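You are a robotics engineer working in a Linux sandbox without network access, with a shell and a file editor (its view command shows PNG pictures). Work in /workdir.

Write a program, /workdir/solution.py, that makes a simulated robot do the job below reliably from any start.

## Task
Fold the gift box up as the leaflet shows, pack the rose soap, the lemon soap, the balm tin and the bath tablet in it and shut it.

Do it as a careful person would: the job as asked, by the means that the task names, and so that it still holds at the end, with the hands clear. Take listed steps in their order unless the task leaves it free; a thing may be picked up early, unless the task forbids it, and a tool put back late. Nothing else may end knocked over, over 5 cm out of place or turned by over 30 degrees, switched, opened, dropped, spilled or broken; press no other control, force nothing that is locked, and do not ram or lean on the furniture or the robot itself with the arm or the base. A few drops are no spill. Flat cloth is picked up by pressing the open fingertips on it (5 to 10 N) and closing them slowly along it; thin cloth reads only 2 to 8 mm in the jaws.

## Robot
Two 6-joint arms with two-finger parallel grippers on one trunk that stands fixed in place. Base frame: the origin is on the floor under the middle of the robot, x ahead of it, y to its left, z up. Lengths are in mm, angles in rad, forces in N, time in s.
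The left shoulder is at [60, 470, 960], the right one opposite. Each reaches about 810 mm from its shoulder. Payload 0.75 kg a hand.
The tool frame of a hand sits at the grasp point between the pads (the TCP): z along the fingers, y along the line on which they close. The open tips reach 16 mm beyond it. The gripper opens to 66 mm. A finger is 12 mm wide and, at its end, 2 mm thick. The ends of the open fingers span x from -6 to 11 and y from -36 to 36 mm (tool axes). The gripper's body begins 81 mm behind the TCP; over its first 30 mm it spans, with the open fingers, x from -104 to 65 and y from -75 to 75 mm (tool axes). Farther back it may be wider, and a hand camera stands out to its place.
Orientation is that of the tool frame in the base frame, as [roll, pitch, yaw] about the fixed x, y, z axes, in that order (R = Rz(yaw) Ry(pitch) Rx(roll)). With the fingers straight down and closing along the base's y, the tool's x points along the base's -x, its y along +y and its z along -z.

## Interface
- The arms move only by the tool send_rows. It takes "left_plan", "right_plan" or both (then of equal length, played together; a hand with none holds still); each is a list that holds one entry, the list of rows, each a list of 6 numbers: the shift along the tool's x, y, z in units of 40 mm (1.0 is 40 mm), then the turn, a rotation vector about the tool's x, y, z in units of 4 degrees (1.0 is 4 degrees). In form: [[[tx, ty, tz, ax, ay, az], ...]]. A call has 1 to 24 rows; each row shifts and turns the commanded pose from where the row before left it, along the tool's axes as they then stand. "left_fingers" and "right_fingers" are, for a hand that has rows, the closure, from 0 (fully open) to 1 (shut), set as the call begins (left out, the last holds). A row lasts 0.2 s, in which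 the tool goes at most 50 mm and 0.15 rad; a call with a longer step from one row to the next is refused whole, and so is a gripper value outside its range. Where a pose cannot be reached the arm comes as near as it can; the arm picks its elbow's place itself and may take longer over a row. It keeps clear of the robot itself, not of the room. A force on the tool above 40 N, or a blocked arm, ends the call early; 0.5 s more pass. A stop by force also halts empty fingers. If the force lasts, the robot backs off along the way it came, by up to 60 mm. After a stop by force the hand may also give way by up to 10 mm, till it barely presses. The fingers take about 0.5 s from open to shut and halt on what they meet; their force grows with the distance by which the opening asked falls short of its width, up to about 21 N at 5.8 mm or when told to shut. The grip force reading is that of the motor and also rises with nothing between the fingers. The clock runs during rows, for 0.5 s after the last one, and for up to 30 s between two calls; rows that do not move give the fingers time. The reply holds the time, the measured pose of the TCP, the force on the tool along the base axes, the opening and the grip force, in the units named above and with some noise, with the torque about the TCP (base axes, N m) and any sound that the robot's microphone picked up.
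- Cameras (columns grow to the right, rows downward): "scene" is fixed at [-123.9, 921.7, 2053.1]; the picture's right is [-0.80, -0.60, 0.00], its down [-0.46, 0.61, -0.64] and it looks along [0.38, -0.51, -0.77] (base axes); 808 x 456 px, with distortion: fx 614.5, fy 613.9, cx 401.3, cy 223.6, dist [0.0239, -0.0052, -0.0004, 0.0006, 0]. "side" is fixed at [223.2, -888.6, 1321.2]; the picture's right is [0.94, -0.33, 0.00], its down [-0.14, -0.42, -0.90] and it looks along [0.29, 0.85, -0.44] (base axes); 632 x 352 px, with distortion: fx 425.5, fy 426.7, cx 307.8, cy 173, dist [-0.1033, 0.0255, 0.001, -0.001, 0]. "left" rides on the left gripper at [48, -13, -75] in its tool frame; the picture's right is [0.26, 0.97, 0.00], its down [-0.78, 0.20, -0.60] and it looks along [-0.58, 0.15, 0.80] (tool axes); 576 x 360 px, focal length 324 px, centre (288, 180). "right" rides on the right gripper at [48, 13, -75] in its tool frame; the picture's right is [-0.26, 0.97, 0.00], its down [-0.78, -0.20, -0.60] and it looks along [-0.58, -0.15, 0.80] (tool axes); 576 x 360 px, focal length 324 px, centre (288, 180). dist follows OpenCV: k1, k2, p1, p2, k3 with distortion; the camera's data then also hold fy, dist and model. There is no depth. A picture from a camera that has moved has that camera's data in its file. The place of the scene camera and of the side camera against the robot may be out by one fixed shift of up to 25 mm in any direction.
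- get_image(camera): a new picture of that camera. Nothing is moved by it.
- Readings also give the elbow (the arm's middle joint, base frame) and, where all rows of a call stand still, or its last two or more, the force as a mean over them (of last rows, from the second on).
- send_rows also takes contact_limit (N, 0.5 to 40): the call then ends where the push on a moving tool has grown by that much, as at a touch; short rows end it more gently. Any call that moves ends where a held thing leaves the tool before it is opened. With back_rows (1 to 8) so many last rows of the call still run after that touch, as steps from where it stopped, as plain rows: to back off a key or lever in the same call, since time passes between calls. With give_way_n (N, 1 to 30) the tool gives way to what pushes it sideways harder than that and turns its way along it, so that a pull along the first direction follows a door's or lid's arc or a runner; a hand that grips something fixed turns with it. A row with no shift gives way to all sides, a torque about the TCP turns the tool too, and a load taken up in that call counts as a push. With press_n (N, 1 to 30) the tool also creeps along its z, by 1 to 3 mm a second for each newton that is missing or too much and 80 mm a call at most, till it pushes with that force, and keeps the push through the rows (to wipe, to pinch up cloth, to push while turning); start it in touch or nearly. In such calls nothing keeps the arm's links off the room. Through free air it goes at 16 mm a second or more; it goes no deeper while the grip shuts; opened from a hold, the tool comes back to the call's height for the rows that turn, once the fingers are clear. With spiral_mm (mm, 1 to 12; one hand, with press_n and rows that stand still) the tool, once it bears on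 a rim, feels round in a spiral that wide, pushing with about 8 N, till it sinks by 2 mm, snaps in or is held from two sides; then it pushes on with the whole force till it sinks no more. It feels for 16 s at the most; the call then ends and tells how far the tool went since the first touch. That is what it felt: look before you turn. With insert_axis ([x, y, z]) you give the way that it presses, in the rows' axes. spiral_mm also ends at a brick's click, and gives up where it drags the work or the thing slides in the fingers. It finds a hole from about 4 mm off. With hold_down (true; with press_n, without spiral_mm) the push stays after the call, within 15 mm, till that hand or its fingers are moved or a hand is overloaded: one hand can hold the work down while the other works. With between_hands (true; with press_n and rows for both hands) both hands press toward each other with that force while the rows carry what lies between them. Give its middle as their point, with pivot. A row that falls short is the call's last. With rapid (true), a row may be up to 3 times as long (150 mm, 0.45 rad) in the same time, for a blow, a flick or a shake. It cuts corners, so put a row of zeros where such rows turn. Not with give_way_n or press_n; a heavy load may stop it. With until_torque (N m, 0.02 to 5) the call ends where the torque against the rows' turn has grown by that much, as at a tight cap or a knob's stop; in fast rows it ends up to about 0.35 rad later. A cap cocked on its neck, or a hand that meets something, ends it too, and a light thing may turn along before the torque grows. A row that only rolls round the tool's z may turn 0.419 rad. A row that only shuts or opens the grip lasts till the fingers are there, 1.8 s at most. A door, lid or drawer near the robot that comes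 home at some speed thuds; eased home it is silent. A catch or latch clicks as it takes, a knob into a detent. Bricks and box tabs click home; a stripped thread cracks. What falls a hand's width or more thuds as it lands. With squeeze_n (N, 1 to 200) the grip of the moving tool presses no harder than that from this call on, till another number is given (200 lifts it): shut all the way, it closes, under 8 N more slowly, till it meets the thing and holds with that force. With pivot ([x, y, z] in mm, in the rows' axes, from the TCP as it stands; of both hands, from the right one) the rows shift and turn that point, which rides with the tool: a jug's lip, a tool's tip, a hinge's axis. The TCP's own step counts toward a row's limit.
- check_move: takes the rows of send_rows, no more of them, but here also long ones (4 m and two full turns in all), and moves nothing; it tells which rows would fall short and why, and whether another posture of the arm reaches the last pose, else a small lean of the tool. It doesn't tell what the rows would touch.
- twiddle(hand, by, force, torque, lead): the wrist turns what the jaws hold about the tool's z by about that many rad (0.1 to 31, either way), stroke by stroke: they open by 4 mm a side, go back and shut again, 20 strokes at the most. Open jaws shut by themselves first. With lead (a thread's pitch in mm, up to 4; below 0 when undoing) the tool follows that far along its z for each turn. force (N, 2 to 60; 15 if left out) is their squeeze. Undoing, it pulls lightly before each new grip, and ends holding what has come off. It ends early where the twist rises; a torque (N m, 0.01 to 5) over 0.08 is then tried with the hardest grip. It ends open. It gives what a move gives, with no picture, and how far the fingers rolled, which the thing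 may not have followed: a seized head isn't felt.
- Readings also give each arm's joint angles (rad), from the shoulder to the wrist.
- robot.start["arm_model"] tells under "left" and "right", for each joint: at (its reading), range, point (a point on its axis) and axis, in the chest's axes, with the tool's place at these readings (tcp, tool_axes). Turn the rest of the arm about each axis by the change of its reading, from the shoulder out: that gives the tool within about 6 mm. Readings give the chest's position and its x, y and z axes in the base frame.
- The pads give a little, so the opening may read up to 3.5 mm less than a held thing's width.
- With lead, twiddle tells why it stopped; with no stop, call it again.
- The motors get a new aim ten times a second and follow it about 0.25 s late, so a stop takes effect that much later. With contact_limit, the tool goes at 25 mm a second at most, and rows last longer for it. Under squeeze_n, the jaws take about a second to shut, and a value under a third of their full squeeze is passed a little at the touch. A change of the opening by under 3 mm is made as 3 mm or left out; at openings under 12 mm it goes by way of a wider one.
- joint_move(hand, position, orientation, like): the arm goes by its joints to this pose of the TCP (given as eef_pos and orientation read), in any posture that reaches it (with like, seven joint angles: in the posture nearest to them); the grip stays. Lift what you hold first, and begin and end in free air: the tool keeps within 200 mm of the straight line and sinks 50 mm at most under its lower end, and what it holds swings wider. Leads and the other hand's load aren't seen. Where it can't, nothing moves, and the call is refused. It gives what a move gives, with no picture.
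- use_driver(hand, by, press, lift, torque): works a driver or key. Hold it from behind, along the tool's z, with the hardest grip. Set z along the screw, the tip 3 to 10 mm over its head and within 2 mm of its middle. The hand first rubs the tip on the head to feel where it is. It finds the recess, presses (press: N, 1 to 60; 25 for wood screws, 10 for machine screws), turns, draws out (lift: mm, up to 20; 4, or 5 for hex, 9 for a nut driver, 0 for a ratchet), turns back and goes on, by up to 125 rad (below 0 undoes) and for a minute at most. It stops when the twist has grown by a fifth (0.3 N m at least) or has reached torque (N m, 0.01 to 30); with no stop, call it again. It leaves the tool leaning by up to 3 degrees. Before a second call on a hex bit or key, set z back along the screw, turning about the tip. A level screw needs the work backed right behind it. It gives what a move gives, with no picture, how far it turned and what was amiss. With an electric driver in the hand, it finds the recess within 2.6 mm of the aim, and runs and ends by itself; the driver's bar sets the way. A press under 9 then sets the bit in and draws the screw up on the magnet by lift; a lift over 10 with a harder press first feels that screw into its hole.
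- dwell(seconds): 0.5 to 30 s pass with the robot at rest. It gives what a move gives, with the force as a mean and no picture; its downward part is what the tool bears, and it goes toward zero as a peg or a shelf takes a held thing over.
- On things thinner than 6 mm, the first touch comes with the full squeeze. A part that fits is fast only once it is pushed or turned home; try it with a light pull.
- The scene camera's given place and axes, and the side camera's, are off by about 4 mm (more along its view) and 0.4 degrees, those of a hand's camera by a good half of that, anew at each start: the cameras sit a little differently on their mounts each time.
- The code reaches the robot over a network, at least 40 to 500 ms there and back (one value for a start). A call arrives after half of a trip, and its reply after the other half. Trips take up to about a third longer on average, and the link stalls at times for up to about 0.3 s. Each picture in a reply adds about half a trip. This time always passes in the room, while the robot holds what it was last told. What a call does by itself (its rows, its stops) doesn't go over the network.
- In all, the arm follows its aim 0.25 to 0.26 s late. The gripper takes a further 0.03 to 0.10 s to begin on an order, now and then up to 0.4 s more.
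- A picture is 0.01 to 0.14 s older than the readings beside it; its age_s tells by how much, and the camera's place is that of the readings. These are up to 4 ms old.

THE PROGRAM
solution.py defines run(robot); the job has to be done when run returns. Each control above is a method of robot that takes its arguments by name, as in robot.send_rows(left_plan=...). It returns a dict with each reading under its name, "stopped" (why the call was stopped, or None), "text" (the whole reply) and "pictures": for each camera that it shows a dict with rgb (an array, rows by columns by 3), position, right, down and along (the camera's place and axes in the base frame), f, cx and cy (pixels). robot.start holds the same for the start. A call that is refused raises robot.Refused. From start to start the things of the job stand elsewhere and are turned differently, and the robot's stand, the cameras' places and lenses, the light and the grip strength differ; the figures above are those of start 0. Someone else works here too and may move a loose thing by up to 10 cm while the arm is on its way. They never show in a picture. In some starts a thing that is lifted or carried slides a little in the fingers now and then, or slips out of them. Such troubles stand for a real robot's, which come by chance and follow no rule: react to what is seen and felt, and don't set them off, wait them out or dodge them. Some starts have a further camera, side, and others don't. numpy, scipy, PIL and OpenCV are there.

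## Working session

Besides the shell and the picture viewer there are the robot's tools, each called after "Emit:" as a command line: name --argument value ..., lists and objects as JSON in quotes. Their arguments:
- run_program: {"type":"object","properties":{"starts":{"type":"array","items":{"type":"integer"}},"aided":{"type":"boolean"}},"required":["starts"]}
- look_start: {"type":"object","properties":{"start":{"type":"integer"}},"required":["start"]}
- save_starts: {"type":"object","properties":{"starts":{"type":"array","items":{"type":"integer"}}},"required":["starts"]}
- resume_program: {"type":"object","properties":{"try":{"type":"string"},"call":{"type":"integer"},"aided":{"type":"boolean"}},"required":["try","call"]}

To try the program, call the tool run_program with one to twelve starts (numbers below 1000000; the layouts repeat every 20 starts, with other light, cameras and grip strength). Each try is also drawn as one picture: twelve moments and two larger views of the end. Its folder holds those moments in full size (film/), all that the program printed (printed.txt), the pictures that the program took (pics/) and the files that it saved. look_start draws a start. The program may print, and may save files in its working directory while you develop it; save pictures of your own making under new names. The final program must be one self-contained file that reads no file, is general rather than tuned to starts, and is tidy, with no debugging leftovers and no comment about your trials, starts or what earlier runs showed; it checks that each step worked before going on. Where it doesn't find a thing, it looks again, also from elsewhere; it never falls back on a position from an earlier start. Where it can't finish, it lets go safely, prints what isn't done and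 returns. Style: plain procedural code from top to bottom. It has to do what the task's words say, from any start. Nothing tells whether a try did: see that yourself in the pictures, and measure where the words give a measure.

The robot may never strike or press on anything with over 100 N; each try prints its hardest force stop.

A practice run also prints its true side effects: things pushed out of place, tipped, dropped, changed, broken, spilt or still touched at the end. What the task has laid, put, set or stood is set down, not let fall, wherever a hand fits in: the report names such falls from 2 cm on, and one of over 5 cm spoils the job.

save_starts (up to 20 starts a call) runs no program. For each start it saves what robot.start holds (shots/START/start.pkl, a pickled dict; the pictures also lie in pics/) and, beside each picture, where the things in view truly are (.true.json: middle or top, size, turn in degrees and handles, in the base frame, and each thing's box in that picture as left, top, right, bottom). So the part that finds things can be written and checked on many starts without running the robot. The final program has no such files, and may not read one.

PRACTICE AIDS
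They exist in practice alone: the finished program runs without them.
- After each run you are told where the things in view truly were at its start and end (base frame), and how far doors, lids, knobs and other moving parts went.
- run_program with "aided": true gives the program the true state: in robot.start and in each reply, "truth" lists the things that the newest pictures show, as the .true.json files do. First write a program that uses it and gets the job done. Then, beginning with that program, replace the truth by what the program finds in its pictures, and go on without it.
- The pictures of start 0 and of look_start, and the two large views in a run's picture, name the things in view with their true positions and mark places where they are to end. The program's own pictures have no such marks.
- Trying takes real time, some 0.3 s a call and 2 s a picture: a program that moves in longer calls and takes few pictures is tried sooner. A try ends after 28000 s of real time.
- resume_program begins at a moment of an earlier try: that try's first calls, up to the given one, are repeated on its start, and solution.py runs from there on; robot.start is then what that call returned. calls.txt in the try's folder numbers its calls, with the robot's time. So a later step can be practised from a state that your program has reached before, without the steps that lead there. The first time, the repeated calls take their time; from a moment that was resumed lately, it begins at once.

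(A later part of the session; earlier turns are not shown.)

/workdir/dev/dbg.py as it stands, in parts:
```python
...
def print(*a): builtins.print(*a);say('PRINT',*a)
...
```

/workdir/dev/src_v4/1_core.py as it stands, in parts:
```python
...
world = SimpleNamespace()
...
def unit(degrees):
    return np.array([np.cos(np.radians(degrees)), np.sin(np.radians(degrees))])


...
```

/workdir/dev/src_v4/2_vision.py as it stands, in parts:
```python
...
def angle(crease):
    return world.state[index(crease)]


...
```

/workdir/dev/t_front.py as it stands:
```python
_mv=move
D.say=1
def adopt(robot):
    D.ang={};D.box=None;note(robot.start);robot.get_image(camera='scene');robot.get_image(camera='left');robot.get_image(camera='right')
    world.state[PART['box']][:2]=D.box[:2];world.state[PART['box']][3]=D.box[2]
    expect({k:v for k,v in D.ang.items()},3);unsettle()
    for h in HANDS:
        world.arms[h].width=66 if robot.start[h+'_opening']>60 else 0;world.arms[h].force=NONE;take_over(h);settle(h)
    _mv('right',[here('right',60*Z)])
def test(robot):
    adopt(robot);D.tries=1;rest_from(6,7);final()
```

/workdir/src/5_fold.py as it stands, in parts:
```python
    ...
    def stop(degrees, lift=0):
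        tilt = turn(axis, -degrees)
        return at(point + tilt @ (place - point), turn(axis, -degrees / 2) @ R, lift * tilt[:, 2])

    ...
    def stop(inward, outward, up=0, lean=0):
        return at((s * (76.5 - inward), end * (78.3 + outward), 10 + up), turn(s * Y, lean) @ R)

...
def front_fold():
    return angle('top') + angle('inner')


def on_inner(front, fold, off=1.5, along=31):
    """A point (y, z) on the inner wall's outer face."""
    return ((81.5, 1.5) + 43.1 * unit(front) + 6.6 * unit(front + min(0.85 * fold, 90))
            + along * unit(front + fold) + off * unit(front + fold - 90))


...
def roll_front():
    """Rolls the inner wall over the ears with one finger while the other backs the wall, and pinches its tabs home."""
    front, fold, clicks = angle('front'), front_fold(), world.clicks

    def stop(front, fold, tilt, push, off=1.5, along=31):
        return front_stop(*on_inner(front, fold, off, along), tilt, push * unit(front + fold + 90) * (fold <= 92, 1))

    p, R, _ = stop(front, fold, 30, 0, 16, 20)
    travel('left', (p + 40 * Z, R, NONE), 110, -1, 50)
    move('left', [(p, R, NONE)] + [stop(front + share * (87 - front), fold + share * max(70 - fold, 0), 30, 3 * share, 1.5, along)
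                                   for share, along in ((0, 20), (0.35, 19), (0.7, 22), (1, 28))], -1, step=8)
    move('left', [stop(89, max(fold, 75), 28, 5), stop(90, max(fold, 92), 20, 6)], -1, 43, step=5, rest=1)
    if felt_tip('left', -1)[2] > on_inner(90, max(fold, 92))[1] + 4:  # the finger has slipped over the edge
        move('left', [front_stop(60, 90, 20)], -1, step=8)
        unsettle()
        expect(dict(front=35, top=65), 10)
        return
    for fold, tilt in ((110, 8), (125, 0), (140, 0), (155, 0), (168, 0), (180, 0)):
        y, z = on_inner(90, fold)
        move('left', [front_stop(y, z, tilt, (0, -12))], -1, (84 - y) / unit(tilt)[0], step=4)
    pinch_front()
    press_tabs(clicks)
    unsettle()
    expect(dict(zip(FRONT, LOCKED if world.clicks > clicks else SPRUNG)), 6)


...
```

```bash
cd /workdir; cat src/6_lid.py src/7_run.py; diff dev/clean_v4.py dev/clean_v5.py
```

```text
# ---------------------------------------------------------------- the lid

def lid_frame(back, lid):
    """The middle of the lid's crease, and axes across the lid, along it and out of its inner face."""
    cos, sin = unit(back + lid)
    return np.r_[0, (-81.5, 1.5) + 43.2 * unit(180 - back)], np.array([X, (0, -cos, sin), (0, sin, cos)]).T


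def lid_stop(lid_angles, place, R, force=NONE):
    """A stop whose place and force are given along the lid's axes."""
    origin, axes = lid_frame(*lid_angles)
    return at(origin + axes @ place, R, axes @ force)


def lid_angles():
    return angle('back'), angle('lid')


def hold_tray():
    hold_down('left', np.array([0, 0, 3]), aim(-90, 30))


def observe_lid(guesses=({},)):
    origin, axes = lid_frame(*lid_angles())
    observe('right', origin + axes @ (0, 115, 0), aim(90, 0, 0), 250, guesses)


def lift_lid():
    """Presses a finger's pad against the flat flap's edge and leads that edge up round the lid's crease."""
    R, length, push = aim(90, 12, 90), 187.3, 7
    finger, rim = np.sign(-R[1, 1]), np.array([0, -312, -low_corner(R)[2]])
    travel('right', at(rim + (0, -8, 25), R), 80, finger, 30)
    move('right', [at(rim + (0, -8, 3), R), at(rim + (0, -8, -1), R, -8 * Z), at(rim - 8 * Y, R, -3 * Z), at(rim + 2 * Y, R, 3 * (Y - Z))],
         finger, step=4)
    move('right', [at(rim, R, push * Y - 3 * Z)], finger, step=4, rest=1, brace=braced('left', push * Y))
    crease = rim + (length + np.clip((felt_tip('right', finger) - rim)[1], -5, 5)) * Y

    def arc(degrees, effort=1, clear=0):
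        cos, sin = unit(degrees)
        along, normal = np.array([0, -cos, sin]), np.array([0, sin, cos])
        force = np.interp(degrees, (0, 17, 45), (0, 1, 0.5)) * normal - push * along - 3 * max(0, 1 - degrees / 10) * Z
        return crease + (length + clear) * along, R, effort * force

    for low, high in ((0, 6), (6, 20), (20, 40), (40, 55)):
        move('right', [at(*arc(a)) for a in np.linspace(low, high, 7)[1:]], finger, step=6, brace=braced('left', arc(high)[2]))
        if (felt_tip('right', finger) - arc(high)[0])[1] > 14:
            settle('right')
            move('right', [here('right'), here('right', (0, -10, 30))], step=10, brace=braced('left', NONE))
            break
    else:
        move('right', [at(*arc(55, 0.3)), at(*arc(43, 0, 6)), at(*arc(27, 0, 14))], finger, step=6, brace=braced('left', NONE))
    unsettle()
    expect({'lid': 0.55 * (high - 10)}, 10)


def raise_back():
    """Takes hold of the lifted lid and draws the back wall up by it."""
    def stop(back, lid, pull=0, along=162):
        return lid_stop((back, lid), (0, along, 0), aim(90, np.clip(90 - back - lid, -5, 40), 90), pull * Y)

    travel('right', stop(0, 4, 0, 210), 170, -1, 60)
    move('right', [stop(0, lid, 0, 160) for lid in (4, 20, 35, 55)], -1, step=15)
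    move('right', [stop(0, 55)], 0, 0, rest=3)
    move('right', [stop(*a) for a in ((0, 55, 4), (15, 55, 7), (30, 50, 6), (45, 45, 6), (60, 40, 6), (45, 30), (28, 25))], step=8)
    grip('right', FULL_WIDTH)
    move('right', [stop(28, 25, 0, 215)])
    unsettle()
    expect({'back': 28, 'lid': 18}, 8)


def fold_back():
    hold_tray()
    for _ in range(6):
        observe_lid([{'back': back, 'lid': lid} for back, lid in ((0, 0), (0, 10), (0, 22), (15, 20), (28, 18))])
        if angle('back') > 18:
            return
        if sum(lid_angles()) > 9:
            raise_back()
        else:
            lift_lid()
    raise Failed('the back wall would not rise')


def twist_wing(s):
    """Pinches a wing from beyond the lid's end and turns it in round its crease."""
    lid = lid_angles()

    def stop(degrees, along=115):
        out, up = 22 * unit(degrees)
        return lid_stop(lid, (s * (72 + out), along, up), aim(90, 90 - sum(lid), 90 - s * degrees))

    start = angle(WINGS[s])
    travel('right', stop(start, 215), 200, width=FULL_WIDTH)
    move('right', [stop(start)], step=15)
    grip('right', 0)
    move('right', [stop(degrees) for degrees in (*np.linspace(start, 110, 10), 95, 80, 68, 55)], step=8)
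    grip('right', 24)
    move('right', [stop(55, 200)])
    unsettle()
    expect({WINGS[s]: 52})


def crush_wing(s):
    """Pushes a wing over and squeezes it flat onto the lid, so that it springs back to a right angle."""
    lid, start = lid_angles(), angle(WINGS[s])

    def pose(roll):
        return aim(90, 90 - sum(lid), 90 - s * (roll - 180))

    def stop(degrees, roll, push, off=1.5, along=114):
        out, up = 29 * unit(degrees) + off * unit(degrees - 90) - 8 * unit(roll)
        return lid_stop(lid, (s * (72 + out), along, up), pose(roll), s * push * unit(degrees + 90)[0] * X)

    finger = np.sign(pose(180)[:, 1] @ lid_frame(*lid)[1][:, 2])
    travel('right', stop(start, 118, 0, 14, 205), 200, finger, FULL_WIDTH)
    move('right', [stop(start, 118, 0, 14)], finger, step=15)
    move('right', [stop(degrees, 118, push) for degrees, push in zip(np.linspace(start, 100, 4), (0, 3, 5, 6))] + [stop(118, 122, 6)],
         finger, step=5, brace=braced('left', -8 * s * X))
    grip('right', 0, 5, squeeze_n=10)
    move('right', [lid_stop(lid, (42 * s, 114, 2), pose(150)), lid_stop(lid, (47 * s, 114, 2), pose(178))], step=5, rest=1,
         brace=braced('left', NONE))
    grip('right', 0, squeeze_n=200)
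    grip('right', 30)
    move('right', [lid_stop(lid, (47 * s, 205, 2), pose(178))])
    unsettle()
    expect({WINGS[s]: 90})


WINGS = {-1: 'near wing', 1: 'far wing'}


def fold_wing(s):
    hold_tray()
    for attempt in range(6):
        observe_lid(each(WINGS[s], (0, 30, 52, 75, 92)))
        if stands(WINGS[s], 86 - attempt):
            return
        (twist_wing if angle(WINGS[s]) < 40 else crush_wing)(s)
    raise Failed(f'the {WINGS[s]} would not stay in')


def twist_flap():
    """Pinches the flap and turns it in round its crease."""
    rest = lid_angles()
    low = (rest[0] - 6, max(rest[1] - 6, 38 - rest[0]))

    def stop(lid, degrees, off=0):
        origin, axes = lid_frame(*lid)
        R = turn(X, 90 - sum(lid) - degrees) @ turn(Y, -35) @ aim(90, 0, 90)
        return at(origin + axes @ np.r_[-5, (153.3, 0) + 12 * unit(degrees)] - off * R[:, 2], R)

    start = angle('flap')
    travel('right', stop(rest, start, 58), 200, width=FULL_WIDTH)
    move('right', [stop(rest, start)], step=15)
    grip('right', 0)
    move('right', [stop(low, degrees) for degrees in (*np.linspace(start, 110, 10)[1:], 95, 80)] + [stop(rest, 55)], step=8)
    grip('right', 40)
    move('right', [stop(rest, 55, 58)])
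    unsettle()
    expect({'flap': 54})


def fold_flap():
    hold_tray()
    for _ in range(4):
        observe_lid(each('flap', (0, 30, 55)))
        if stands('flap', 42):
            return
        twist_flap()
    raise Failed('the flap would not stay in')


# ---------------------------------------------------------------- shutting

def push_stop(back, lid, push=0, along=75, off=1.5):
    """The right hand's stop with both fingertips against the lid's outer face."""
    origin, axes = lid_frame(back, lid)
    R = aim(90, 50, 0)
    return at(origin + axes @ (0, along, -off) + R[:, 0] * np.interp(back + lid, (130, 150), (5.5, -8.5)), R, push * axes[:, 2])


def tuck_stop(lid, along, pad, push=0, pull=0, off=1.5):
    """The left hand's stop with its back finger on the lid's outer face, meeting it at the angle pad."""
    return lid_stop((88, lid), (0, along, -off), aim(-90, pad + lid - 182, -90), np.array([0, -pull, push]))


def raise_lid():
    """Pushes the lid up and over while the left hand holds the front wall down."""
    back, lid = lid_angles()
    hold_down('left', np.array([0, 79, 44]), aim(-90, 45), 14)
    travel('right', push_stop(back, lid, 0, 205, 30), 230, width=50)
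    move('right', [push_stop(back, lid, 0, along, off) for along, off in ((150, 28), (85, 14), (85, 1.5))], step=12)
    if np.linalg.norm(felt_tip('right') - in_box(here('right')[0])) > 22:
        raise Failed('the hand did not get under the lid')
    way = ((40, 28, 1, 82), (55, 34, 1.5, 78), (70, 40, 2, 75), (82, 44, 2, 75), (90, 48, 2.5, 75), (91, 55, 3, 75))
    move('right', [push_stop(max(b, back), max(l, min(lid, 55)), push, along) for b, l, push, along in way], step=7)
    move('right', [(*push_stop(90, 56)[:2], -3.5 * Z)])
    settle('left')
    move('left', [here('left'), here('left', (0, 0, 5)), here('left', (0, 30, 22)), here('left', (0, 80, 65))], step=15)


def tuck_lid():
    """Takes the lid over with the left hand, steers the flap in behind the front wall and presses the lid down."""
    def backstop(force):
        return [at((0, -86, 34), aim(90, 60, 0), force * Y)]

    move('left', [at((0, 140, 170), aim(-90, 35, -90)), tuck_stop(57, 135, 160, off=25)], -1, FULL_WIDTH, step=20)
    move('left', [tuck_stop(57, 135, 160), tuck_stop(65, 135, 150, 1.5)], -1, step=6)
    move('right', [push_stop(90, 57, 0, 60, 15), at((0, -105, 70), aim(90, 60, 0)), at((0, -100, 34), aim(90, 60, 0))] + backstop(0), step=10)
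    move('left', [tuck_stop(67, 135, 115, 1.5)], -1, step=6)
    move('left', [tuck_stop(67, 135, 115, 1.5)], -1, 47, rest=1)
    move('left', [tuck_stop(67, 122, 115, 1.5, 4)], -1, step=4, brace=backstop(2.5))
    pull = 7
    for lid, push in ((67, 1.5), (70, 1.5), (76, 2), (81, 2.5), (85, 2.5)):  # the flap is kept some 6 mm inside the wall
        stop = tuck_stop(lid, 110, 115, push, pull)
        move('left', [stop], -1, step=4, brace=backstop(0.65 * pull))
        bend = (felt_tip('right') - in_box(backstop(0)[0][0]) - felt_tip('left', -1) + in_box(stop[0]))[1]
        pull = np.clip(pull + 0.45 * (6 - bend), 2, 11)
    move('left', [tuck_stop(86, 111, 110, 3), tuck_stop(86, 111, 96, 3)], -1, step=4, brace=backstop(0))
    move('left', [tuck_stop(88, 110, 90, 4)], -1, step=4, rest=1)
    move('left', [tuck_stop(86, 110, 90, off=off) for off in (4, 60)], -1, step=8, brace=[at((0, -125, 60), aim(90, 60, 0))])
    unsettle(8, 3)


def press_lid():
    """Presses the lid home with one fingertip till the other meets the front wall's top, so that it ends flush."""
    hold_down('left', np.array([0, 64, 46]), aim(-60, 0), 14)
    let_go('left')


def shut():
    states = [dict(back=88, lid=lid, flap=89) for lid in (91, 85)] + [dict(back=b, lid=l, flap=55) for b, l in ((45, 40), (15, 20))]
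    observe_lid([{}] + states)
    for _ in range(6):
        tucked = sum(lid_angles()) > 160
        if tucked:
            press_lid()
        else:
            raise_lid()
            tuck_lid()
        expect(states[0], 6)
        shot = observe('left', (0, 40, 40), aim(-90, 10), 260, states)
        if tucked and sum(lid_angles()) > 176.5 and shot.misfit < 0.18:
            return
    raise Failed('the lid would not stay shut')


# ---------------------------------------------------------------- the job

SLOTS_IN_TRAY = {'lemon soap': (-30, -32), 'rose soap': (30, -32), 'balm tin': (-30, 27), 'bath tablet': (30, 27)}


def seen_in_tray(shot, name):
    """The points (x, y) of the tray, a square millimetre each, at which a thing's top shows."""
    axes, origin = box_frame()
    grid = counter_grid((3 + THING_HEIGHT) * Z, 72, 1)
    points = origin + grid @ axes.T
    beside = np.linalg.norm((points - world.things[name][0])[..., :2], axis=2) < 24
    mask = shows(shot, coloured(shot, name), points) | beside & shows(shot, washed_out(shot), points)
    return grid[cv2.morphologyEx(np.uint8(mask), cv2.MORPH_OPEN, np.ones((5, 5))) > 0][:, :2]


def free_slot(name, taken):
    """The place nearest to a thing's own slot that leaves room for it and the fingers."""
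    half = np.array([girth(name) / 2 + 11, max(THINGS[name][3], girth(name)) / 2 + 2])
    slots = counter_grid(NONE, 40, 2)[..., :2].reshape(-1, 2)
    slots = slots[np.abs(slots[:, 0]) <= 34]
    return min(slots, key=lambda slot: (np.abs(taken - slot) < half).all(1).sum() + np.linalg.norm(slot - SLOTS_IN_TRAY[name]))


def pack():
    let_go('left')
    for _ in range(12):
        unsettle(1, 1)
        shot = observe('left', NONE, aim(-90, 8, -90), 250)
        packed = {name: seen_in_tray(shot, name) for name in SLOTS_IN_TRAY}
        loose = [name for name in packed if len(packed[name]) < 0.25 * THINGS[name][3] * THINGS[name][4]]
        if not loose:
            return
        slot = free_slot(loose[0], np.vstack(list(packed.values())))
        shift_thing(loose[0], (at((*slot, 3), np.eye(3))[0], 90 + world.state[PART['box']][3]), 50)
    raise Failed('not everything is in the box')


def withdraw():
    """Opens both hands and takes them away from the box."""
    for hand in HANDS:
        try:
            settle(hand)
            p, R, _ = here(hand)
            move(hand, [(p, R, NONE)])
            if world.reply[hand + '_opening'] > world.arms[hand].width + 0.8:
                grip(hand, min(world.reply[hand + '_opening'] + 24, FULL_WIDTH), squeeze_n=200)
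            if in_box(p)[2] < 150:
                move(hand, [(p - 40 * R[:, 2] + rise * Z, R, NONE) for rise in (0, 40)], step=12)
            park(hand)
        except (Failed, world.robot.Refused):
            continue


# What is to be done; the y to which the box is shifted for it and by how much it may be off; and how it is done.
STEPS = [
    ('finding everything', None, survey, ()),
    ('making room', None, clear_things, (265,)),
    ('the near side', None, fold_side, ('near', -1)),
    ('the far side', (-72, 12), fold_side, ('far', 1)),
    ('the back ears', (-75, 25), fold_ears, ('right', -1)),
    ('the front ears', (-38, 12), fold_ears, ('left', 1)),
    ('the front wall', (-38, 22), fold_front, ()),
    ('the back wall', (-45, 16), fold_back, ()),
    ('the near wing', (-45, 25), fold_wing, (-1,)),
    ('the far wing', (-45, 25), fold_wing, (1,)),
    ('the flap', (-45, 30), fold_flap, ()),
    ('packing', (40, 15), pack, ()),
    ('shutting', (40, 25), shut, ()),
]


def do(place, step, arguments, attempts=3):
    """Runs one step, starting it afresh after a mishap. Returns what went wrong last, or None if it worked."""
    trouble = None
    for attempt in range(attempts):
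        try:
            if attempt and step is not survey:
                overview()
            if place:
                y, slack = place
                carry((np.clip(390, world.edge + (90 if y > 0 else 50), world.edge + 140), y), slack)
            step(*arguments)
            return None
        except (Failed, world.robot.Refused) as error:
            trouble = error
            withdraw()
    return trouble


def run(robot):
    begin(robot)
    for number, (_, *step) in enumerate(STEPS):
        trouble = do(*step)
        if trouble:
            print(f'Stopped, since {trouble}. Not done:', ', '.join(name for name, *_ in STEPS[number:]))
            return
    withdraw()
    print('The box is folded, packed and shut.')
1213c1213
<     """Pushes the front wall up against the ears, then overbends the top crease by pressing close beside it."""
---
>     """Pushes the front wall up against the ears, then overbends the top crease by pressing ever closer beside it."""
1216a1217,1219
>     def lever(degrees):  # long while the push is level, since the ears bear little
>         return np.interp(degrees + front_fold(), (110, 150, 170), (38, 20, 14))
> 
1218c1221
<         return stop((81.5, 1.5) + 43.1 * unit(front), np.interp(degrees, (100, 170), (17, 14)), degrees, push)
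---
>         return stop((81.5, 1.5) + 43.1 * unit(front), lever(degrees), degrees, push)
1222,1223c1225,1227
<          + [stop((81.5, 1.5), radius, a, 2.5) for a, radius in ((30, 76), (45, 70), (60, 65), (75, 62), (88, 60))], step=8)
<     for way, push in ((((91, 105, 9), (91, 125, 11), (91, 145, 13)), 9), (((91, 165, 15), (88, 178, 17), (75, 176, 18)), 2),
---
>          + [stop((81.5, 1.5), radius, a, 2.5) for a, radius in np.linspace((30, 76), (88, 43 + lever(88)), 5)], step=8)
>     for way, push in ((((91, 110, 4), (91, 120, 5), (91, 130, 6), (91, 140, 8), (91, 150, 12)), 6),
>                       (((91, 165, 15), (88, 178, 17), (75, 176, 18)), 2),
```

```bash
cd /workdir; cat runs/126_start114/out.txt | head -120; sed -n '/^def presses/,$p' src/1_core.py | head -80
```

```text
191 r[4 -33 69] e[1 0 0] o0 box(394,-36 y-1 t0) fbe=85 nbe=86 far=83 near=83 inner=37 nfe=84 front=50 top=64 box(394,-36 y-1 t0) fbe=85 nbe=86 far=83 near=83 inner=37 nfe=84 front=50 top=64 ffe=88
194 r[0 -28 10] e[-1 1 0] o0
196 LOOK left n8 hits177 0.88 m0.01 s[89, 71, 25] [393.8 -39.8 840.7  -1.4] inner=46/37 top=56/64
-- roll_front
198 l[0 49 42] e[2 1 0] o50 top=68 front=88 ffe=124 nfe=121 near=92 far=92
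199 l[0 44 40] e[4 3 1] o43 ffe=122 nfe=112 near=90
200 l[0 45 35] e[4 2 6] o39 top=64 inner=42 nfe=92 near=85
201 l[0 49 28] e[4 -2 13] o36 top=61 inner=47
202 l[0 54 22] e[4 -6 19] o35 top=53 inner=56 ffe=121
203 l[0 60 17] e[4 -11 23] o32 top=40 inner=71 front=90 ffe=119
204 l[0 67 15] e[4 -15 26] o29 top=31 inner=83 ffe=117
205 l[0 73 14] e[4 -20 27] o28 top=29 inner=86 ffe=116 nfe=90
206 l[0 78 13] e[4 -11 27] o27 top=20 inner=95
207 l[0 47 24] e[4 -1 13] o40 inner=66 top=50 front=85 ffe=111 nfe=89
208 l[0 48 14] e[4 -3 21] o37 inner=84 top=34 front=88
209 l[0 54 14] e[4 -9 20] o36 inner=90 top=28 front=90 nfe=91
210 l[0 60 14] e[4 -12 20] o33 box(392,-37 y-2 t0) inner=97 top=24 ffe=109 nfe=95
211 l[0 67 14] e[4 -15 20] o28 top=18 inner=107 ffe=105 nfe=93
212 l[0 73 14] e[4 -19 20] o27 top=16 inner=111
213 l[0 78 13] e[4 -11 20] o26 ffe=103
214 l[0 45 24] e[0 -1 2] o42 inner=70 top=61 front=84 ffe=89 nfe=89 near=87 far=87
215 l[0 46 14] e[-4 2 -11] o40 inner=77 top=55
216 l[0 54 14] e[-4 -4 -11] o33 inner=88 top=46
217 l[0 60 14] e[-5 -9 -11] o31 inner=101 top=34
218 l[0 67 14] e[-7 -14 -11] o31 box(389,-35 y-1 t0) inner=104 top=31
219 l[0 73 14] e[-9 -18 -11] o30
220 l[0 78 13] e[-9 -8 -10] o30 inner=106 top=30
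FAILED the inner wall has jammed
222 grip l 54->54.2 box(387,-34 y-1 t0) front=67 inner=63 top=36 nfe=85 near=83 far=83
223 l[-9 70 83] e[2 1 1] o54 front=52 nfe=84
226 r[-7 -47 80] e[2 -1 1] o0
## 6@227:O<220:the inner wall has jammed>
== checkpoint 7 call 227
## END t595 back 0 lid 0 flap 0 {'fbe': 85, 'nbe': 86, 'far': 83, 'near': 83, 'inner': 63, 'nfe': 84, 'front': 52, 'top': 36}
```

```bash
cd /workdir; cp -r src dev/src_v5b; python3 - <<'E'
s=open('src/5_fold.py').read()
s=s.replace("front, fold, clicks = angle('front'), front_fold(), world.clicks","front, fold, clicks = angle('front'), min(front_fold(), 70), world.clicks")
s=s.replace("push * unit(front + fold + 90) * (fold <= 92, 1))","push * unit(front + fold + 90))")
s=s.replace("fold + share * max(70 - fold, 0), 30","fold + share * (70 - fold), 30")
s=s.replace("[stop(89, max(fold, 75), 28, 5), stop(90, max(fold, 92), 20, 6)]","[stop(89, 75, 28, 5), stop(90, 92, 20, 6)]")
s=s.replace("on_inner(90, max(fold, 92))[1]","on_inner(90, 92)[1]")
open('src/5_fold.py','w').write(s)
E
sed -n '/^def roll_front/,/^def fold_front/p' src/5_fold.py; sh dev/b.sh runs/122_start114/ck_6.pkl < dev/t_front.py
```

```text
def roll_front():
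    """Rolls the inner wall over the ears with one finger while the other backs the wall, and pinches its tabs home."""
    front, fold, clicks = angle('front'), min(front_fold(), 70), world.clicks

    def stop(front, fold, tilt, push, off=1.5, along=31):
        return front_stop(*on_inner(front, fold, off, along), tilt, push * unit(front + fold + 90))

    p, R, _ = stop(front, fold, 30, 0, 16, 20)
    travel('left', (p + 40 * Z, R, NONE), 110, -1, 50)
    move('left', [(p, R, NONE)] + [stop(front + share * (87 - front), fold + share * (70 - fold), 30, 3 * share, 1.5, along)
                                   for share, along in ((0, 20), (0.35, 19), (0.7, 22), (1, 28))], -1, step=8)
    move('left', [stop(89, 75, 28, 5), stop(90, 92, 20, 6)], -1, 43, step=5, rest=1)
    if felt_tip('left', -1)[2] > on_inner(90, 92)[1] + 4:  # the finger has slipped over the edge
        move('left', [front_stop(60, 90, 20)], -1, step=8)
        unsettle()
        expect(dict(front=35, top=65), 10)
        return
    for fold, tilt in ((110, 8), (125, 0), (140, 0), (155, 0), (168, 0), (180, 0)):
        y, z = on_inner(90, fold)
        move('left', [front_stop(y, z, tilt, (0, -12))], -1, (84 - y) / unit(tilt)[0], step=4)
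    pinch_front()
    press_tabs(clicks)
    unsettle()
    expect(dict(zip(FRONT, LOCKED if world.clicks > clicks else SPRUNG)), 6)


def fold_front():
```

Emit:
resume_program --try "121_start114" --call 261 --aided true

```text
start 114: the program ran to its end; ended at 594 s after 45 calls; force stops 0; side effects: none; picture: runs/127_start114/film.png
truly, at the start (base frame, mm): gift box middle [510.0, -100.0, 839.0], turned 180.0 degrees; rose soap middle [527.0, 222.0, 847.0], turned -68.0 degrees; gift box inside top [510.0, -102.0, 841.0], turned 180.0 degrees; lemon soap middle [448.0, 119.0, 847.0], turned -87.0 degrees; balm tin middle [534.0, 134.0, 847.0], turned 6.0 degrees; bath tablet middle [451.0, 233.0, 847.0], turned -2.0 degrees; gift box right front ear middle [412.0, 5.0, 839.0], turned to -0.0 degrees (shut 90.0, open 0.0); gift box right side middle [412.0, -100.0, 839.0], turned to 0.0 degrees (shut 90.0, open 0.0); gift box right back ear middle [412.0, -203.0, 839.0], turned to 0.0 degrees (shut 90.0, open 0.0); gift box front wall middle [510.0, 3.0, 839.0], turned to -0.0 degrees (shut 90.0, open 0.0); gift box wall top middle [510.0, 28.0, 839.0], turned to 0.0 degrees (shut 90.0, open 0.0); gift box inner wall middle [510.0, 52.0, 839.0], turned to 0.0 degrees (shut 90.0, open 0.0); gift box back wall middle [510.0, -204.0, 839.0], turned to -0.0 degrees (shut 90.0, open 0.0); gift box right lid wing middle [422.0, -304.0, 839.0], turned to 0.0 degrees (shut 90.0, open 0.0); gift box left front ear middle [608.0, 5.0, 839.0], turned to -0.0 degrees (shut 90.0, open 0.0); gift box left side middle [608.0, -100.0, 839.0], turned to 0.0 degrees (shut 90.0, open 0.0)
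truly, at the end (base frame, mm): gift box middle [388.0, -36.0, 840.0], turned 180.0 degrees; rose soap middle [514.0, 353.0, 847.0], turned -89.0 degrees; gift box inside top [388.0, -38.0, 841.0], turned 180.0 degrees; lemon soap middle [400.0, 293.0, 847.0], turned -87.0 degrees; balm tin middle [475.0, 296.0, 847.0], turned -14.0 degrees; bath tablet middle [554.0, 299.0, 847.0], turned -3.0 degrees; gift box lid flap middle [386.0, -331.0, 840.0], turned to 0.2 degrees (shut 90.0, open 0.0); gift box right lid wing middle [298.0, -240.0, 840.0], turned to 0.1 degrees (shut 90.0, open 0.0); gift box lid middle [387.0, -238.0, 839.0], turned to -0.0 degrees (shut 90.0, open 0.0); gift box left lid wing middle [475.0, -241.0, 840.0], turned to 1.3 degrees (shut 90.0, open 0.0); gift box right back ear middle [332.0, -116.0, 864.0], turned to 86.1 degrees (shut 90.0, open 0.0); gift box back wall middle [387.0, -140.0, 839.0], turned to -0.0 degrees (shut 90.0, open 0.0); gift box left back ear middle [443.0, -117.0, 864.0], turned to 85.4 degrees (shut 90.0, open 0.0); gift box wall top middle [389.0, 73.0, 876.0], turned to 33.2 degrees (shut 90.0, open 0.0); wax pot's bail middle [675.0, -430.0, 899.0], turned to -0.0 degrees (shut 0.0, open 180.0); gift box inner wall middle [389.0, 55.0, 890.0], turned to 66.7 degrees (shut 90.0, open 0.0)
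truly, parts that move: gift box right front ear turns from 90 (shut) to 0 (open) degrees: -0 at the start, -0 to 90.2 on the way, 83.8 at the end; gift box right side turns from 90 (shut) to 0 (open) degrees: 0 at the start, 0 to 89.8 on the way, 82.4 at the end; gift box right back ear turns from 90 (shut) to 0 (open) degrees: 0 at the start, 0 to 86.1 on the way, 86.1 at the end; gift box front wall turns from 90 (shut) to 0 (open) degrees: -0 at the start, -0 to 81.3 on the way, 50.4 at the end; gift box wall top turns from 90 (shut) to 0 (open) degrees: 0 at the start, 0 to 64.4 on the way, 33.2 at the end; gift box inner wall turns from 90 (shut) to 0 (open) degrees: 0 at the start, 0 to 117.8 on the way, 66.7 at the end; gift box back wall turns from 90 (shut) to 0 (open) degrees: -0 at the start, -0 to 0.6 on the way, -0 at the end; gift box right lid wing turns from 90 (shut) to 0 (open) degrees: 0 at the start, 0 to 0.1 on the way, 0.1 at the end
```

```bash
cd /workdir; cat runs/127_start114/out.txt; ls runs/127_start114 runs/127_start114/film; cat runs/127_start114/calls.txt | tail -48 | cut -c1-150
```

```text
191 r[4 -33 70] e[2 0 1] o0 box(394,-36 y-1 t0) fbe=85 nbe=86 far=83 near=83 ffe=88 inner=37 nfe=84 front=50 top=64 box(394,-36 y-1 t0) fbe=85 nbe=86 far=83 near=83 ffe=88 inner=37 nfe=84 front=50 top=64
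194 r[0 -28 10] e[-1 0 0] o0
196 LOOK left n8 hits173 0.90 m0.01 s[85, 64, 24] [393.7 -39.9 840.7  -1.5] inner=46/37 top=56/64
-- roll_front
198 l[0 53 61] e[-2 1 -6] o50 front=61
199 l[0 44 46] e[-1 4 -6] o44 inner=58 top=57 front=71 nfe=90 ffe=91 near=87 far=87
200 l[0 45 35] e[-2 3 -14] o41 inner=71 front=73 top=53 nfe=88 ffe=88 near=90 far=90
201 l[0 49 28] e[-2 3 -13] o37 inner=92 front=77 top=36
202 l[0 54 22] e[-2 -2 -8] o35 inner=102 top=26
203 l[0 60 17] e[-2 -8 -5] o32 inner=117 front=81 top=12
204 l[0 67 15] e[-2 -14 -2] o32
205 l[0 73 14] e[-3 -20 -2] o32 box(392,-36 y-1 t0)
206 l[0 78 13] e[-3 -9 -2] o32
207 l[0 47 24] e[3 3 0] o40 inner=64 top=33 front=77 near=82 far=83
211 l[0 48 14] e[1 7 -11] o36 front=74 inner=78 nfe=87 !!stopped in row 3 (left hand): the held thing left the tool; the commanded pose is now the measured one top=34 inner=77
212 l[0 54 14] e[1 3 -11] o34 inner=96 top=17 ffe=86
213 l[0 60 14] e[1 -2 -11] o33 inner=99 top=14
214 l[0 67 14] e[0 -8 -11] o33 front=72
215 l[0 73 14] e[-1 -14 -11] o33 box(390,-36 y-1 t0)
216 l[0 78 13] e[-1 -2 -9] o33
217 l[0 45 24] e[3 2 1] o42 inner=67 top=33 front=78
218 l[0 46 14] e[0 7 -11] o38 front=74 top=37
219 l[0 54 14] e[0 3 -11] o34 inner=90 top=15
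220 l[0 60 14] e[0 -2 -11] o33 inner=94 top=12
221 l[0 67 14] e[0 -8 -12] o33 front=72
222 l[0 73 14] e[-1 -14 -11] o33
223 l[0 78 13] e[-2 -2 -9] o33 box(388,-36 y0 t1) front=70
FAILED the inner wall has jammed
225 grip l 57->56.6 front=54 inner=67 top=31 nfe=84
226 l[-1 76 84] e[1 0 0] o57 top=33 front=50
229 r[-5 -50 81] e[0 0 1] o0
## 6@230:O<223:the inner wall has jammed>
== checkpoint 7 call 230
## END t593 back 0 lid 0 flap 0 {'fbe': 85, 'nbe': 86, 'far': 83, 'near': 82, 'ffe': 86, 'inner': 67, 'nfe': 84, 'front': 50, 'top': 33}
runs/127_start114:
calls.txt
ck_7.pkl
film
film.png
loads.pkl
out.txt
ov_196.jpg
pics
printed.txt
shots.pkl
solution.py
sum.txt

runs/127_start114/film:
00_524s.png
01_524s.png
02_524s.png
03_524s.png
04_524s.png
05_552s.png
06_552s.png
07_582s.png
08_582s.png
09_582s.png
10_594s.png
11_594s.png
259 520.6 s send_rows
260 523.8 s send_rows
261 523.8 s get_image
262 523.9 s get_image
263 524.0 s get_image
264 524.1 s get_image
265 524.9 s joint_move
266 525.7 s joint_move
267 526.9 s send_rows
268 529.7 s send_rows
269 531.3 s send_rows
270 533.6 s send_rows
271 536.2 s send_rows
272 536.4 s get_image
273 539.4 s send_rows
274 543.0 s send_rows
275 545.3 s send_rows
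276 546.9 s send_rows
277 548.1 s send_rows
278 549.4 s send_rows
279 551.0 s send_rows
280 552.0 s send_rows
281 552.9 s send_rows
282 554.5 s send_rows
283 557.1 s send_rows
284 558.9 s send_rows
285 559.7 s joint_move
286 560.4 s joint_move
287 561.4 s send_rows
288 562.9 s send_rows
289 564.0 s send_rows
290 565.1 s send_rows
291 566.0 s send_rows
292 567.4 s send_rows
293 569.9 s send_rows
294 571.1 s send_rows
295 572.8 s send_rows
296 573.9 s send_rows
297 574.9 s send_rows
298 575.9 s send_rows
299 577.2 s send_rows
300 578.0 s send_rows
301 580.2 s send_rows
302 582.4 s send_rows
303 585.5 s send_rows
304 587.1 s send_rows
305 589.4 s send_rows
306 593.5 s send_rows
```

```bash
cd /workdir; for f in $(grep -l "^-- roll_front" runs/*/out.txt | tail -60); do python3 - $f <<'E'
import sys,re
L=open(sys.argv[1]).read().split('\n');A={};on=0;out=[]
for l in L:
    for k,v in re.findall(r' (front|top|inner)=(-?\d+)(?![\d/])',l): A[k]=int(v)
    if l.startswith('-- roll_front'):
        on=1;out.append('\n   %d/%d/%d:'%tuple(A.get(k,0) for k in('front','top','inner')));n=0;continue
    if on:
        m=re.match(r'\d+ l\[0 (\d+) (\d+)\] e\[(-?\d+) (-?\d+) (-?\d+)\] o(\d+)',l)
        if m:
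            n+=1
            if n in(2,3,4,6): out.append(' %d/%d/%d(%s,%s)'%(*(A.get(k,0) for k in('front','top','inner')),m[4],m[5]))
            if m[1]=='78': out.append(' o'+m[6]);on=0
print(sys.argv[1][5:-8],''.join(out).strip())
E
done 2>&1 | cut -c1-170
```

```text
089_start11 47/7/20: 92/44/48(1,0) 92/34/84(3,-1) 92/34/95(1,-1) 88/41/109(-2,2) o8
   52/34/71: 83/36/83(3,0) 86/22/96(-1,6) 88/14/104(-5,13) 90/-1/117(-15,21) o29
   52/16/71: 87/19/77(-1,1) 94/19/77(-4,8) 94/24/73(-7,16) 94/11/86(-16,27) o31
   54/16/71: 80/23/85(1,-5) 81/23/93(4,-8) 88/32/112(6,-18) 88/32/119(1,-18) o8
   54/33/74: 84/35/77(1,0) 88/43/103(7,-21) 88/43/103(4,-20) 89/43/115(0,-16) o8
   54/34/74: 84/36/77(0,1) 86/41/100(6,-16) 86/43/104(4,-19) 88/43/113(-1,-16) o8
   54/34/74: 84/36/77(0,1) 86/41/99(5,-14) 86/44/105(5,-20) 89/46/116(1,-16) o8
   54/34/74: o50
089_start15 39/34/1: 90/60/31(5,-1) 88/88/53(8,-18) 88/93/56(6,-18) 88/96/61(0,-11) o8
093_start0 48/29/2: 91/60/32(3,-1) 90/80/62(6,-18) 88/85/64(3,-17) 88/87/76(0,-15) o9
094_start11 47/27/1: 91/60/32(4,-1) 91/76/62(4,-16) 88/85/62(4,-15) 88/90/69(-1,-11) o8
094_start19 48/28/2: 92/52/39(4,1) 87/66/79(6,-19) 87/64/82(3,-21) 87/62/97(-1,-15) o8
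   52/34/72: 65/33/72(11,-24) 72/30/77(9,-20) 70/16/94(8,-15) 66/18/94(-3,-9) o34
   51/6/46: 83/24/92(3,-8) 88/32/108(4,-20) 88/30/108(2,-20) 88/26/121(-2,-15) o25
   51/7/77: 64/11/77(8,-14) 64/11/77(11,-24) 72/11/77(11,-22) 68/12/81(7,-13) o29
   51/5/46: 82/22/93(3,-7) 89/30/112(5,-20) 89/30/112(3,-19) 89/16/127(-4,-15) o26
   51/1/80: 65/9/80(8,-14) 65/9/80(11,-23) 73/9/80(10,-22) 70/9/84(5,-12) o30
   51/5/46: 82/22/94(3,-7) 88/29/112(5,-19) 88/27/110(2,-20) 88/16/126(-5,-15) o26
   51/5/80: 64/9/80(8,-14) 64/9/80(11,-22) 72/9/80(10,-21) 70/9/84(5,-11) o30
   13/21/64: 13/21/55(8,-22) 13/21/55(7,-21) 10/23/55(5,-17) 0/31/60(2,-12) o3
   12/13/63: 19/49/113(7,-10) 2/51/123(11,-19) 2/51/126(10,-19) 0/52/130(5,-12) o0
   13/21/72: 17/43/118(5,-10) 3/45/129(9,-20) 3/48/129(8,-19) 2/50/133(3,-12) o0
   13/21/75: 16/41/119(6,-10) 4/44/130(9,-19) 4/46/130(8,-18) 2/48/135(4,-11) o0
   13/20/75: 18/41/120(5,-9) 4/42/131(8,-19) 4/45/131(7,-18) 3/48/135(3,-11) o0
   13/21/77: 19/40/120(4,-8) 6/42/130(7,-18) 6/44/130(6,-17) 4/47/136(3,-11) o0
   13/18/75: 18/40/119(4,-8) 6/42/130(8,-17) 6/44/132(7,-18) 5/46/135(3,-11) o0
095_start19 38/65/2: 84/96/8(2,-6) 84/93/17(2,1) 88/98/48(3,-16) 88/98/60(-2,-14) o8
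099_start4 37/64/2: 84/94/6(2,-5) 84/93/20(2,-1) 88/98/45(3,-13) 88/94/65(1,-8) o8
101_start10 41/59/6: 83/92/12(2,-6) 88/97/38(3,-17) 88/97/46(1,-17) 88/97/60(-3,-11) o8
101_start16 32/64/2: 78/97/8(3,-4) 81/87/27(1,1) 86/59/68(-1,1) 88/87/75(-1,-8) o8
101_start9 35/64/2: 78/96/8(5,-3) 82/83/38(3,-3) 87/66/70(1,-5) 88/93/66(1,-9) o8
102_start21 36/64/2: 84/96/7(2,-6) 84/94/14(2,3) 84/79/40(0,5) 88/93/66(0,-9) o8
102_start23 34/64/2: 84/96/7(3,-4) 84/93/17(2,3) 86/78/46(1,3) 88/98/60(0,-6) o8
102_start26 33/64/2: 80/96/8(4,-4) 83/89/26(2,-1) 86/67/69(1,-5) 88/94/65(-1,-10) o8
102_start38 32/65/2: 79/96/8(3,-4) 82/86/31(2,-1) 88/63/71(1,-4) 88/94/66(-1,-14) o8
103_start24 35/64/2: 84/96/7(2,-6) 86/92/25(2,-4) 88/98/44(2,-14) 88/92/69(0,-8) o8
103_start28 37/63/2: 82/96/8(2,-5) 84/91/20(1,2) 88/65/72(0,-4) 88/87/74(1,-13) o8
103_start37 36/63/2: 80/96/7(2,-4) 83/88/27(1,-1) 86/68/63(0,-2) 88/94/66(-3,-13) o8
104_start22 37/62/2: 82/96/8(4,-4) 84/91/20(2,1) 88/97/46(4,-11) 88/92/68(1,-8) o9
104_start27 35/65/2: 78/96/8(5,-3) 85/81/54(7,-10) 88/98/51(7,-14) 88/98/58(-1,-7) o8
104_start32 36/63/2: 80/96/7(3,-3) 83/88/26(2,0) 87/65/70(2,-2) 87/97/60(-2,-12) o8
104_start33 37/64/2: 84/96/8(3,-5) 84/93/19(3,1) 88/98/51(6,-15) 88/98/60(-2,-9) o8
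104_start35 33/64/2: 78/97/7(5,-4) 82/87/29(3,-1) 85/68/60(2,0) 88/93/67(1,-9) o8
104_start39 36/63/1: 84/96/7(2,-5) 84/93/15(2,3) 86/81/37(0,6) 88/98/59(-2,-9) o8
106_start20 33/64/2: 81/96/8(3,-4) 83/92/17(1,3) 85/74/47(-1,5) 88/89/73(-1,-8)
   88/70/107: 88/70/107(-7,7) 88/70/107(10,-23) 88/70/107(9,-22) 88/70/107(3,-14) o8
106_start25 36/63/1: 77/96/8(4,-3) 83/82/37(3,-2) 88/63/75(2,-4) 88/94/66(-2,-14) o8
106_start31 36/63/2: 80/96/7(5,-5) 83/86/34(5,-4) 86/83/53(3,-6) 88/94/64(1,-9) o8
106_start34 36/64/2: 82/96/8(1,-4) 82/92/18(0,4) 85/73/48(-2,6) 88/89/73(-2,-8) o8
106_start41 37/62/3: 86/94/7(1,-5) 86/94/15(2,2) 86/78/43(1,4) 88/98/59(-1,-10) o8
106_start44 33/65/2: 85/96/7(2,-5) 85/92/14(2,4) 86/74/43(-1,7) 88/93/65(1,-5) o8
109_start43 28/65/2: 51/109/1(5,9) 41/118/-2(10,6) 5/153/6(17,-19) 0/158/8(13,-9) o0
   11/154/24: 11/154/24(3,-2) 11/154/24(10,-11) 11/154/24(14,-21) 7/154/24(11,-17) o0
109_start44 38/64/3: 85/96/7(2,-5) 85/93/21(2,-1) 88/93/52(3,-14) 88/98/60(-2,-12) o8
109_start46 33/64/2: 79/95/10(4,-5) 82/85/30(2,-1) 88/90/59(4,-19) 88/97/61(-1,-11) o8
109_start48 37/63/2: 81/95/10(3,-4) 83/89/26(2,1) 86/68/66(1,-1) 88/96/62(-3,-12) o8
109_start58 37/64/2: 82/96/8(4,-5) 84/90/27(2,-2) 88/98/48(5,-14) 88/90/71(2,-10) o8
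110_start43 36/63/2: 84/96/7(6,-6) 84/93/17(5,1) 84/86/33(3,5) 88/98/59(0,-7) o8
111_start49 36/64/3: 91/88/8(3,-5) 91/92/15(3,1) 91/99/47(4,-12) 88/99/59(-3,-8) o8
111_start50 37/66/3: 87/96/6(4,-6) 87/94/14(3,2) 87/90/22(0,7) 87/98/58(-1,-6) o8
111_start52 36/65/1: 86/94/6(5,-4) 86/94/15(5,3) 86/90/23(2,9) 88/98/60(-1,-7) o8
111_start56 37/62/2: 82/96/7(4,-5) 85/90/28(4,-3) 88/98/48(4,-13) 88/98/59(-2,-8) o8
111_start57 36/64/2: 85/94/6(1,-4) 85/94/15(1,3) 85/81/38(-1,6) 88/96/61(-2,-9) o8
111_start60 37/64/2: 82/96/7(2,-5) 84/92/20(1,0) 84/76/50(0,1) 88/98/59(-3,-9) o8
111_start63 37/62/2: 85/96/6(4,-5) 85/92/27(4,-3) 88/92/56(5,-13) 88/98/59(-1,-8) o9
115_start100 36/66/3: 82/95/8(3,-5) 82/91/22(2,1) 85/78/48(1,2) 88/90/69(1,-9) o8
115_start106 37/63/2: 84/96/8(4,-6) 86/92/24(4,-2) 88/92/57(6,-14) 88/98/59(-2,-9) o8
119_start106 42/65/2: 88/95/6(3,-7) 88/95/19(3,-1) 88/92/55(5,-14) 88/97/60(-2,-9) o8
120_start106 42/64/2: 89/93/6(3,-7) 89/94/16(4,0) 89/98/49(5,-14) 89/98/60(-1,-8) o8
122_start114 49/57/8: 91/75/20(3,-2) 91/98/40(4,-16) 91/98/52(2,-18) 88/98/60(-4,-10) o8
126_start114 50/64/37: 88/68/37(3,1) 88/64/42(2,6) 88/61/47(-2,13) 90/40/71(-11,23) o27
127_start114 50/64/37: 71/57/58(4,-6) 73/53/71(3,-14) 77/36/92(3,-13) 81/12/117(-8,-5) o32
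```

```bash
cd /workdir; for r in 123 124 125; do echo == $r; head -c 1800 runs/${r}_start114/out.txt; done; echo; sed -n '/^-- raise_front/,/^## 6/p' runs/122_start114/out.txt | cut -c1-140; sed -n 205,245p runs/121_start114/calls.txt | tr '\n' ';'
```

```text
== 123
## [393. -37.  -1.   0.] {'top': 98, 'front': 89, 'inner': 58, 'nfe': 90, 'ffe': 90, 'fbe': 85, 'nbe': 86, 'far': 91, 'near': 91} L [ 1.8 70.2 24.8] 19.0 [-3.4, 1.0, 4.6] R [  4.5 -33.7   9.7]
== 124
191 r[5 -34 10] e[0 0 0] o0 box(393,-37 y-1 t0) top=98 front=89 inner=58 fbe=85 nbe=86 far=91 near=91 box(393,-37 y-1 t0) top=98 front=89 inner=58 fbe=85 nbe=86 far=91 near=91 inner=54
-- go
192 l[0 78 13] e[2 -8 13] o16 inner=61
193 l[0 47 24] e[0 -2 3] o40 top=89 inner=41 front=86 near=89
194 l[0 48 12] e[-4 1 -9] o37 inner=55 front=88 top=96
195 l[0 54 12] e[-5 -4 -9] o32 inner=57
196 l[0 60 12] e[-5 -7 -9] o27 inner=62
197 l[0 67 12] e[-7 -7 -9] o19 inner=86 top=81
201 l[0 73 12] e[-7 -5 -9] o12 inner=107 top=70 !!stopped in row 2 (left hand): the held thing left the tool; the commanded pose is now the measured one
202 l[0 78 13] e[-7 -4 -5] o8 box(392,-36 y-1 t2) front=90 inner=111 back=2
203 grip l 18->18.5 box(391,-37 y-1 t0) inner=104 back=0
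204 l[0 78 28] e[1 -1 2] o18
## END t509 back 0 lid 0 flap 0 {'top': 70, 'inner': 104, 'fbe': 85, 'nbe': 86, 'back': 0}
== 125
191 r[4 -33 10] e[0 0 0] o0 box(394,-36 y-1 t0) top=24 inner=92 front=90 fbe=85 nbe=86 far=92 near=84 box(394,-36 y-1 t0) top=24 inner=92 front=90 fbe=85 nbe=86 far=92 near=84 nfe=91 inner=93 nfe=94
-- go
192 l[0 78 13] e[4 -13 27] o24 top=20 inner=96 nfe=95
193 l[0 47 24] e[4 -2 13] o40 top=48 inner=70 nfe=89
194 l[0 48 14] e[4 -4 20] o37 inner=86 top=35 nfe=91
195 l[0 54 14] e[4 -10 18] o34 inner=90 top=32 nfe=94
196 l[0 60 14] e[4 -11 18] o29 top=22 inner=105
197 l[0 67 14] e[4 -12 18] o24 top=17 inner=117 nfe=90
198 l[0 73 14] e[4 -17 18] o22 top=20
199 l[0 78 13] e[4 -11 18] o20 top=24
200 l[0 45 24] e[1 0 1] o42 inner=72 top=62 far=87 near=87
201 l[0 46 14] e[-4 2 -11] o39 inner=83
202 l[0 54 14] e[-6 -3 -11] o32 inner=90 top=60
203 l[0 60 14] e[-7 -7 -11] o27 inner=95
204 l[0 67 14] e[-8 -10 -12] o22 box(392,-35 y-1 t0) inner=115 top=42
205 l[0 73 14] e[-10 -15 -11] o22
206 l[0 78 13] e[-10 -9 -9] o21 inner=122 top=36
207 l[0 43 24] e[0 3 -1] o44 box(387,-30 y0 t0) inner=67 top=44 nfe=88 far=83 near=83
211 l[0 44 14] e[-1 5 -11] o41 inner=69 top=39 !!stopped in row 3 (left hand): the held thing left the tool; the commanded pose is now the measured one
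212 l[0 54 14] e[-1 1 -11] o34 inner=96 top=14
213 l[0 60 14] e[-2 -4 -12] o33 inner=102 top=8
214 l[0 67 14] e[-2 -10 -11] o33
215 l[0 73 14] e[-3 -15 -11] o33
216 l[0 78 13] e[-3 -4 -10] o33
FAILED the inner wall has jammed
## Traceback (most recent call last):
  File "solution.py", line 1747, in run
    test(robot)
    ~~~~^^^^^^^
  File "solution.py", line 1760, in test
    c=world.clicks;pinch_front();press_tabs(c);final()
                   ~~~~~~~~~~~^^
  File "solution.py", line 1248, in pinch_front
    raise Failed('the inner wall has jammed')
<run_path>.Failed: the inner wall has jammed

217 peek front=75

-- raise_front
208 l[0 88 82] e[-5 -4 1] o0 inner=7 top=8 front=71 far=82 ffe=86 front=82 nfe=88 ffe=88
209 l[0 65 58] e[-12 -10 -4] o0 inner=12 top=59 front=91 nfe=100 ffe=100
210 l[0 79 48] e[-16 -6 -2] o0 top=93 front=79 nfe=89 ffe=89 far=90 near=90
211 l[0 94 44] e[-15 -8 0] o0 top=99 front=62
212 l[0 98 41] e[-15 -10 2] o0 top=101 inner=10 front=58
213 l[0 102 37] e[-15 -12 5] o0 front=55
214 l[0 135 82] e[0 0 -1] o0 inner=8 top=57 far=83 near=83 front=49 nfe=84 ffe=83
216 LOOK left n7 hits216 0.84 m0.01 s[125, 54, -44] [396.1 -39.3 840.6  -0.6] nbe=89/85 inner=3/8 top=61/57
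-- roll_front
218 l[0 53 61] e[-3 4 -5] o49 top=67 front=84 nfe=92 ffe=94
219 l[0 44 46] e[-1 3 -2] o43 top=75 inner=20 front=91 nfe=100 ffe=103 far=87 near=87
220 l[0 45 35] e[-5 4 -16] o40 top=98 inner=40 nfe=93 ffe=93 far=91 near=91
221 l[0 49 28] e[-7 2 -18] o36 inner=52
222 l[0 54 22] e[-8 0 -15] o31 inner=56 nfe=91 ffe=91
223 l[0 60 17] e[-8 -4 -10] o25 inner=60 front=88
224 l[0 67 15] e[-8 -5 -7] o18 inner=86 top=81
225 l[0 73 14] e[-8 -3 -6] o10 inner=109 top=70 far=88 near=88
226 l[0 78 13] e[-7 -2 -6] o8 inner=107 top=74
227 grip l 18->18.5 inner=102 top=77
228 l[0 78 28] e[-1 0 0] o18
229 grip l 0->8.9
230 l[0 78 12] e[-5 -2 -9] o9 inner=99 top=82 !!heard: click, click
231 grip l 0->8.6
232 l[0 78 12] e[-5 -2 -9] o8
233 grip l 30->30.2
236 LOOK left n7 hits169 0.67 m0.01 s[67, -56, -86] [396.3 -41.1 840.4  -0.4] nbe=90/85 ffe=85/90 nfe=84/90
237 r[3 -29 80] e[2 -1 1] o0
## 6@237:tRO
205 423.4 s send_rows;206 426.5 s send_rows;207 429.3 s send_rows;208 430.6 s send_rows;209 431.8 s send_rows;210 433.0 s send_rows;211 437.3 s send_rows;212 439.7 s send_rows;213 442.1 s send_rows;214 444.7 s send_rows;215 444.8 s get_image;216 448.8 s send_rows;217 454.1 s send_rows;218 455.1 s send_rows;219 459.1 s send_rows;220 461.4 s send_rows;221 463.4 s send_rows;222 464.6 s send_rows;223 465.7 s send_rows;224 468.1 s send_rows;225 470.5 s send_rows;226 470.5 s get_image;227 473.8 s send_rows;228 477.6 s send_rows;229 479.4 s send_rows;230 480.5 s send_rows;231 481.8 s send_rows;232 482.9 s send_rows;233 484.1 s send_rows;234 485.1 s send_rows;235 486.0 s send_rows;236 487.6 s send_rows;237 489.1 s send_rows;238 490.1 s send_rows;239 491.9 s send_rows;240 494.7 s send_rows;241 495.9 s send_rows;242 497.2 s send_rows;243 498.5 s send_rows;244 500.3 s send_rows;245 501.0 s joint_move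;
```

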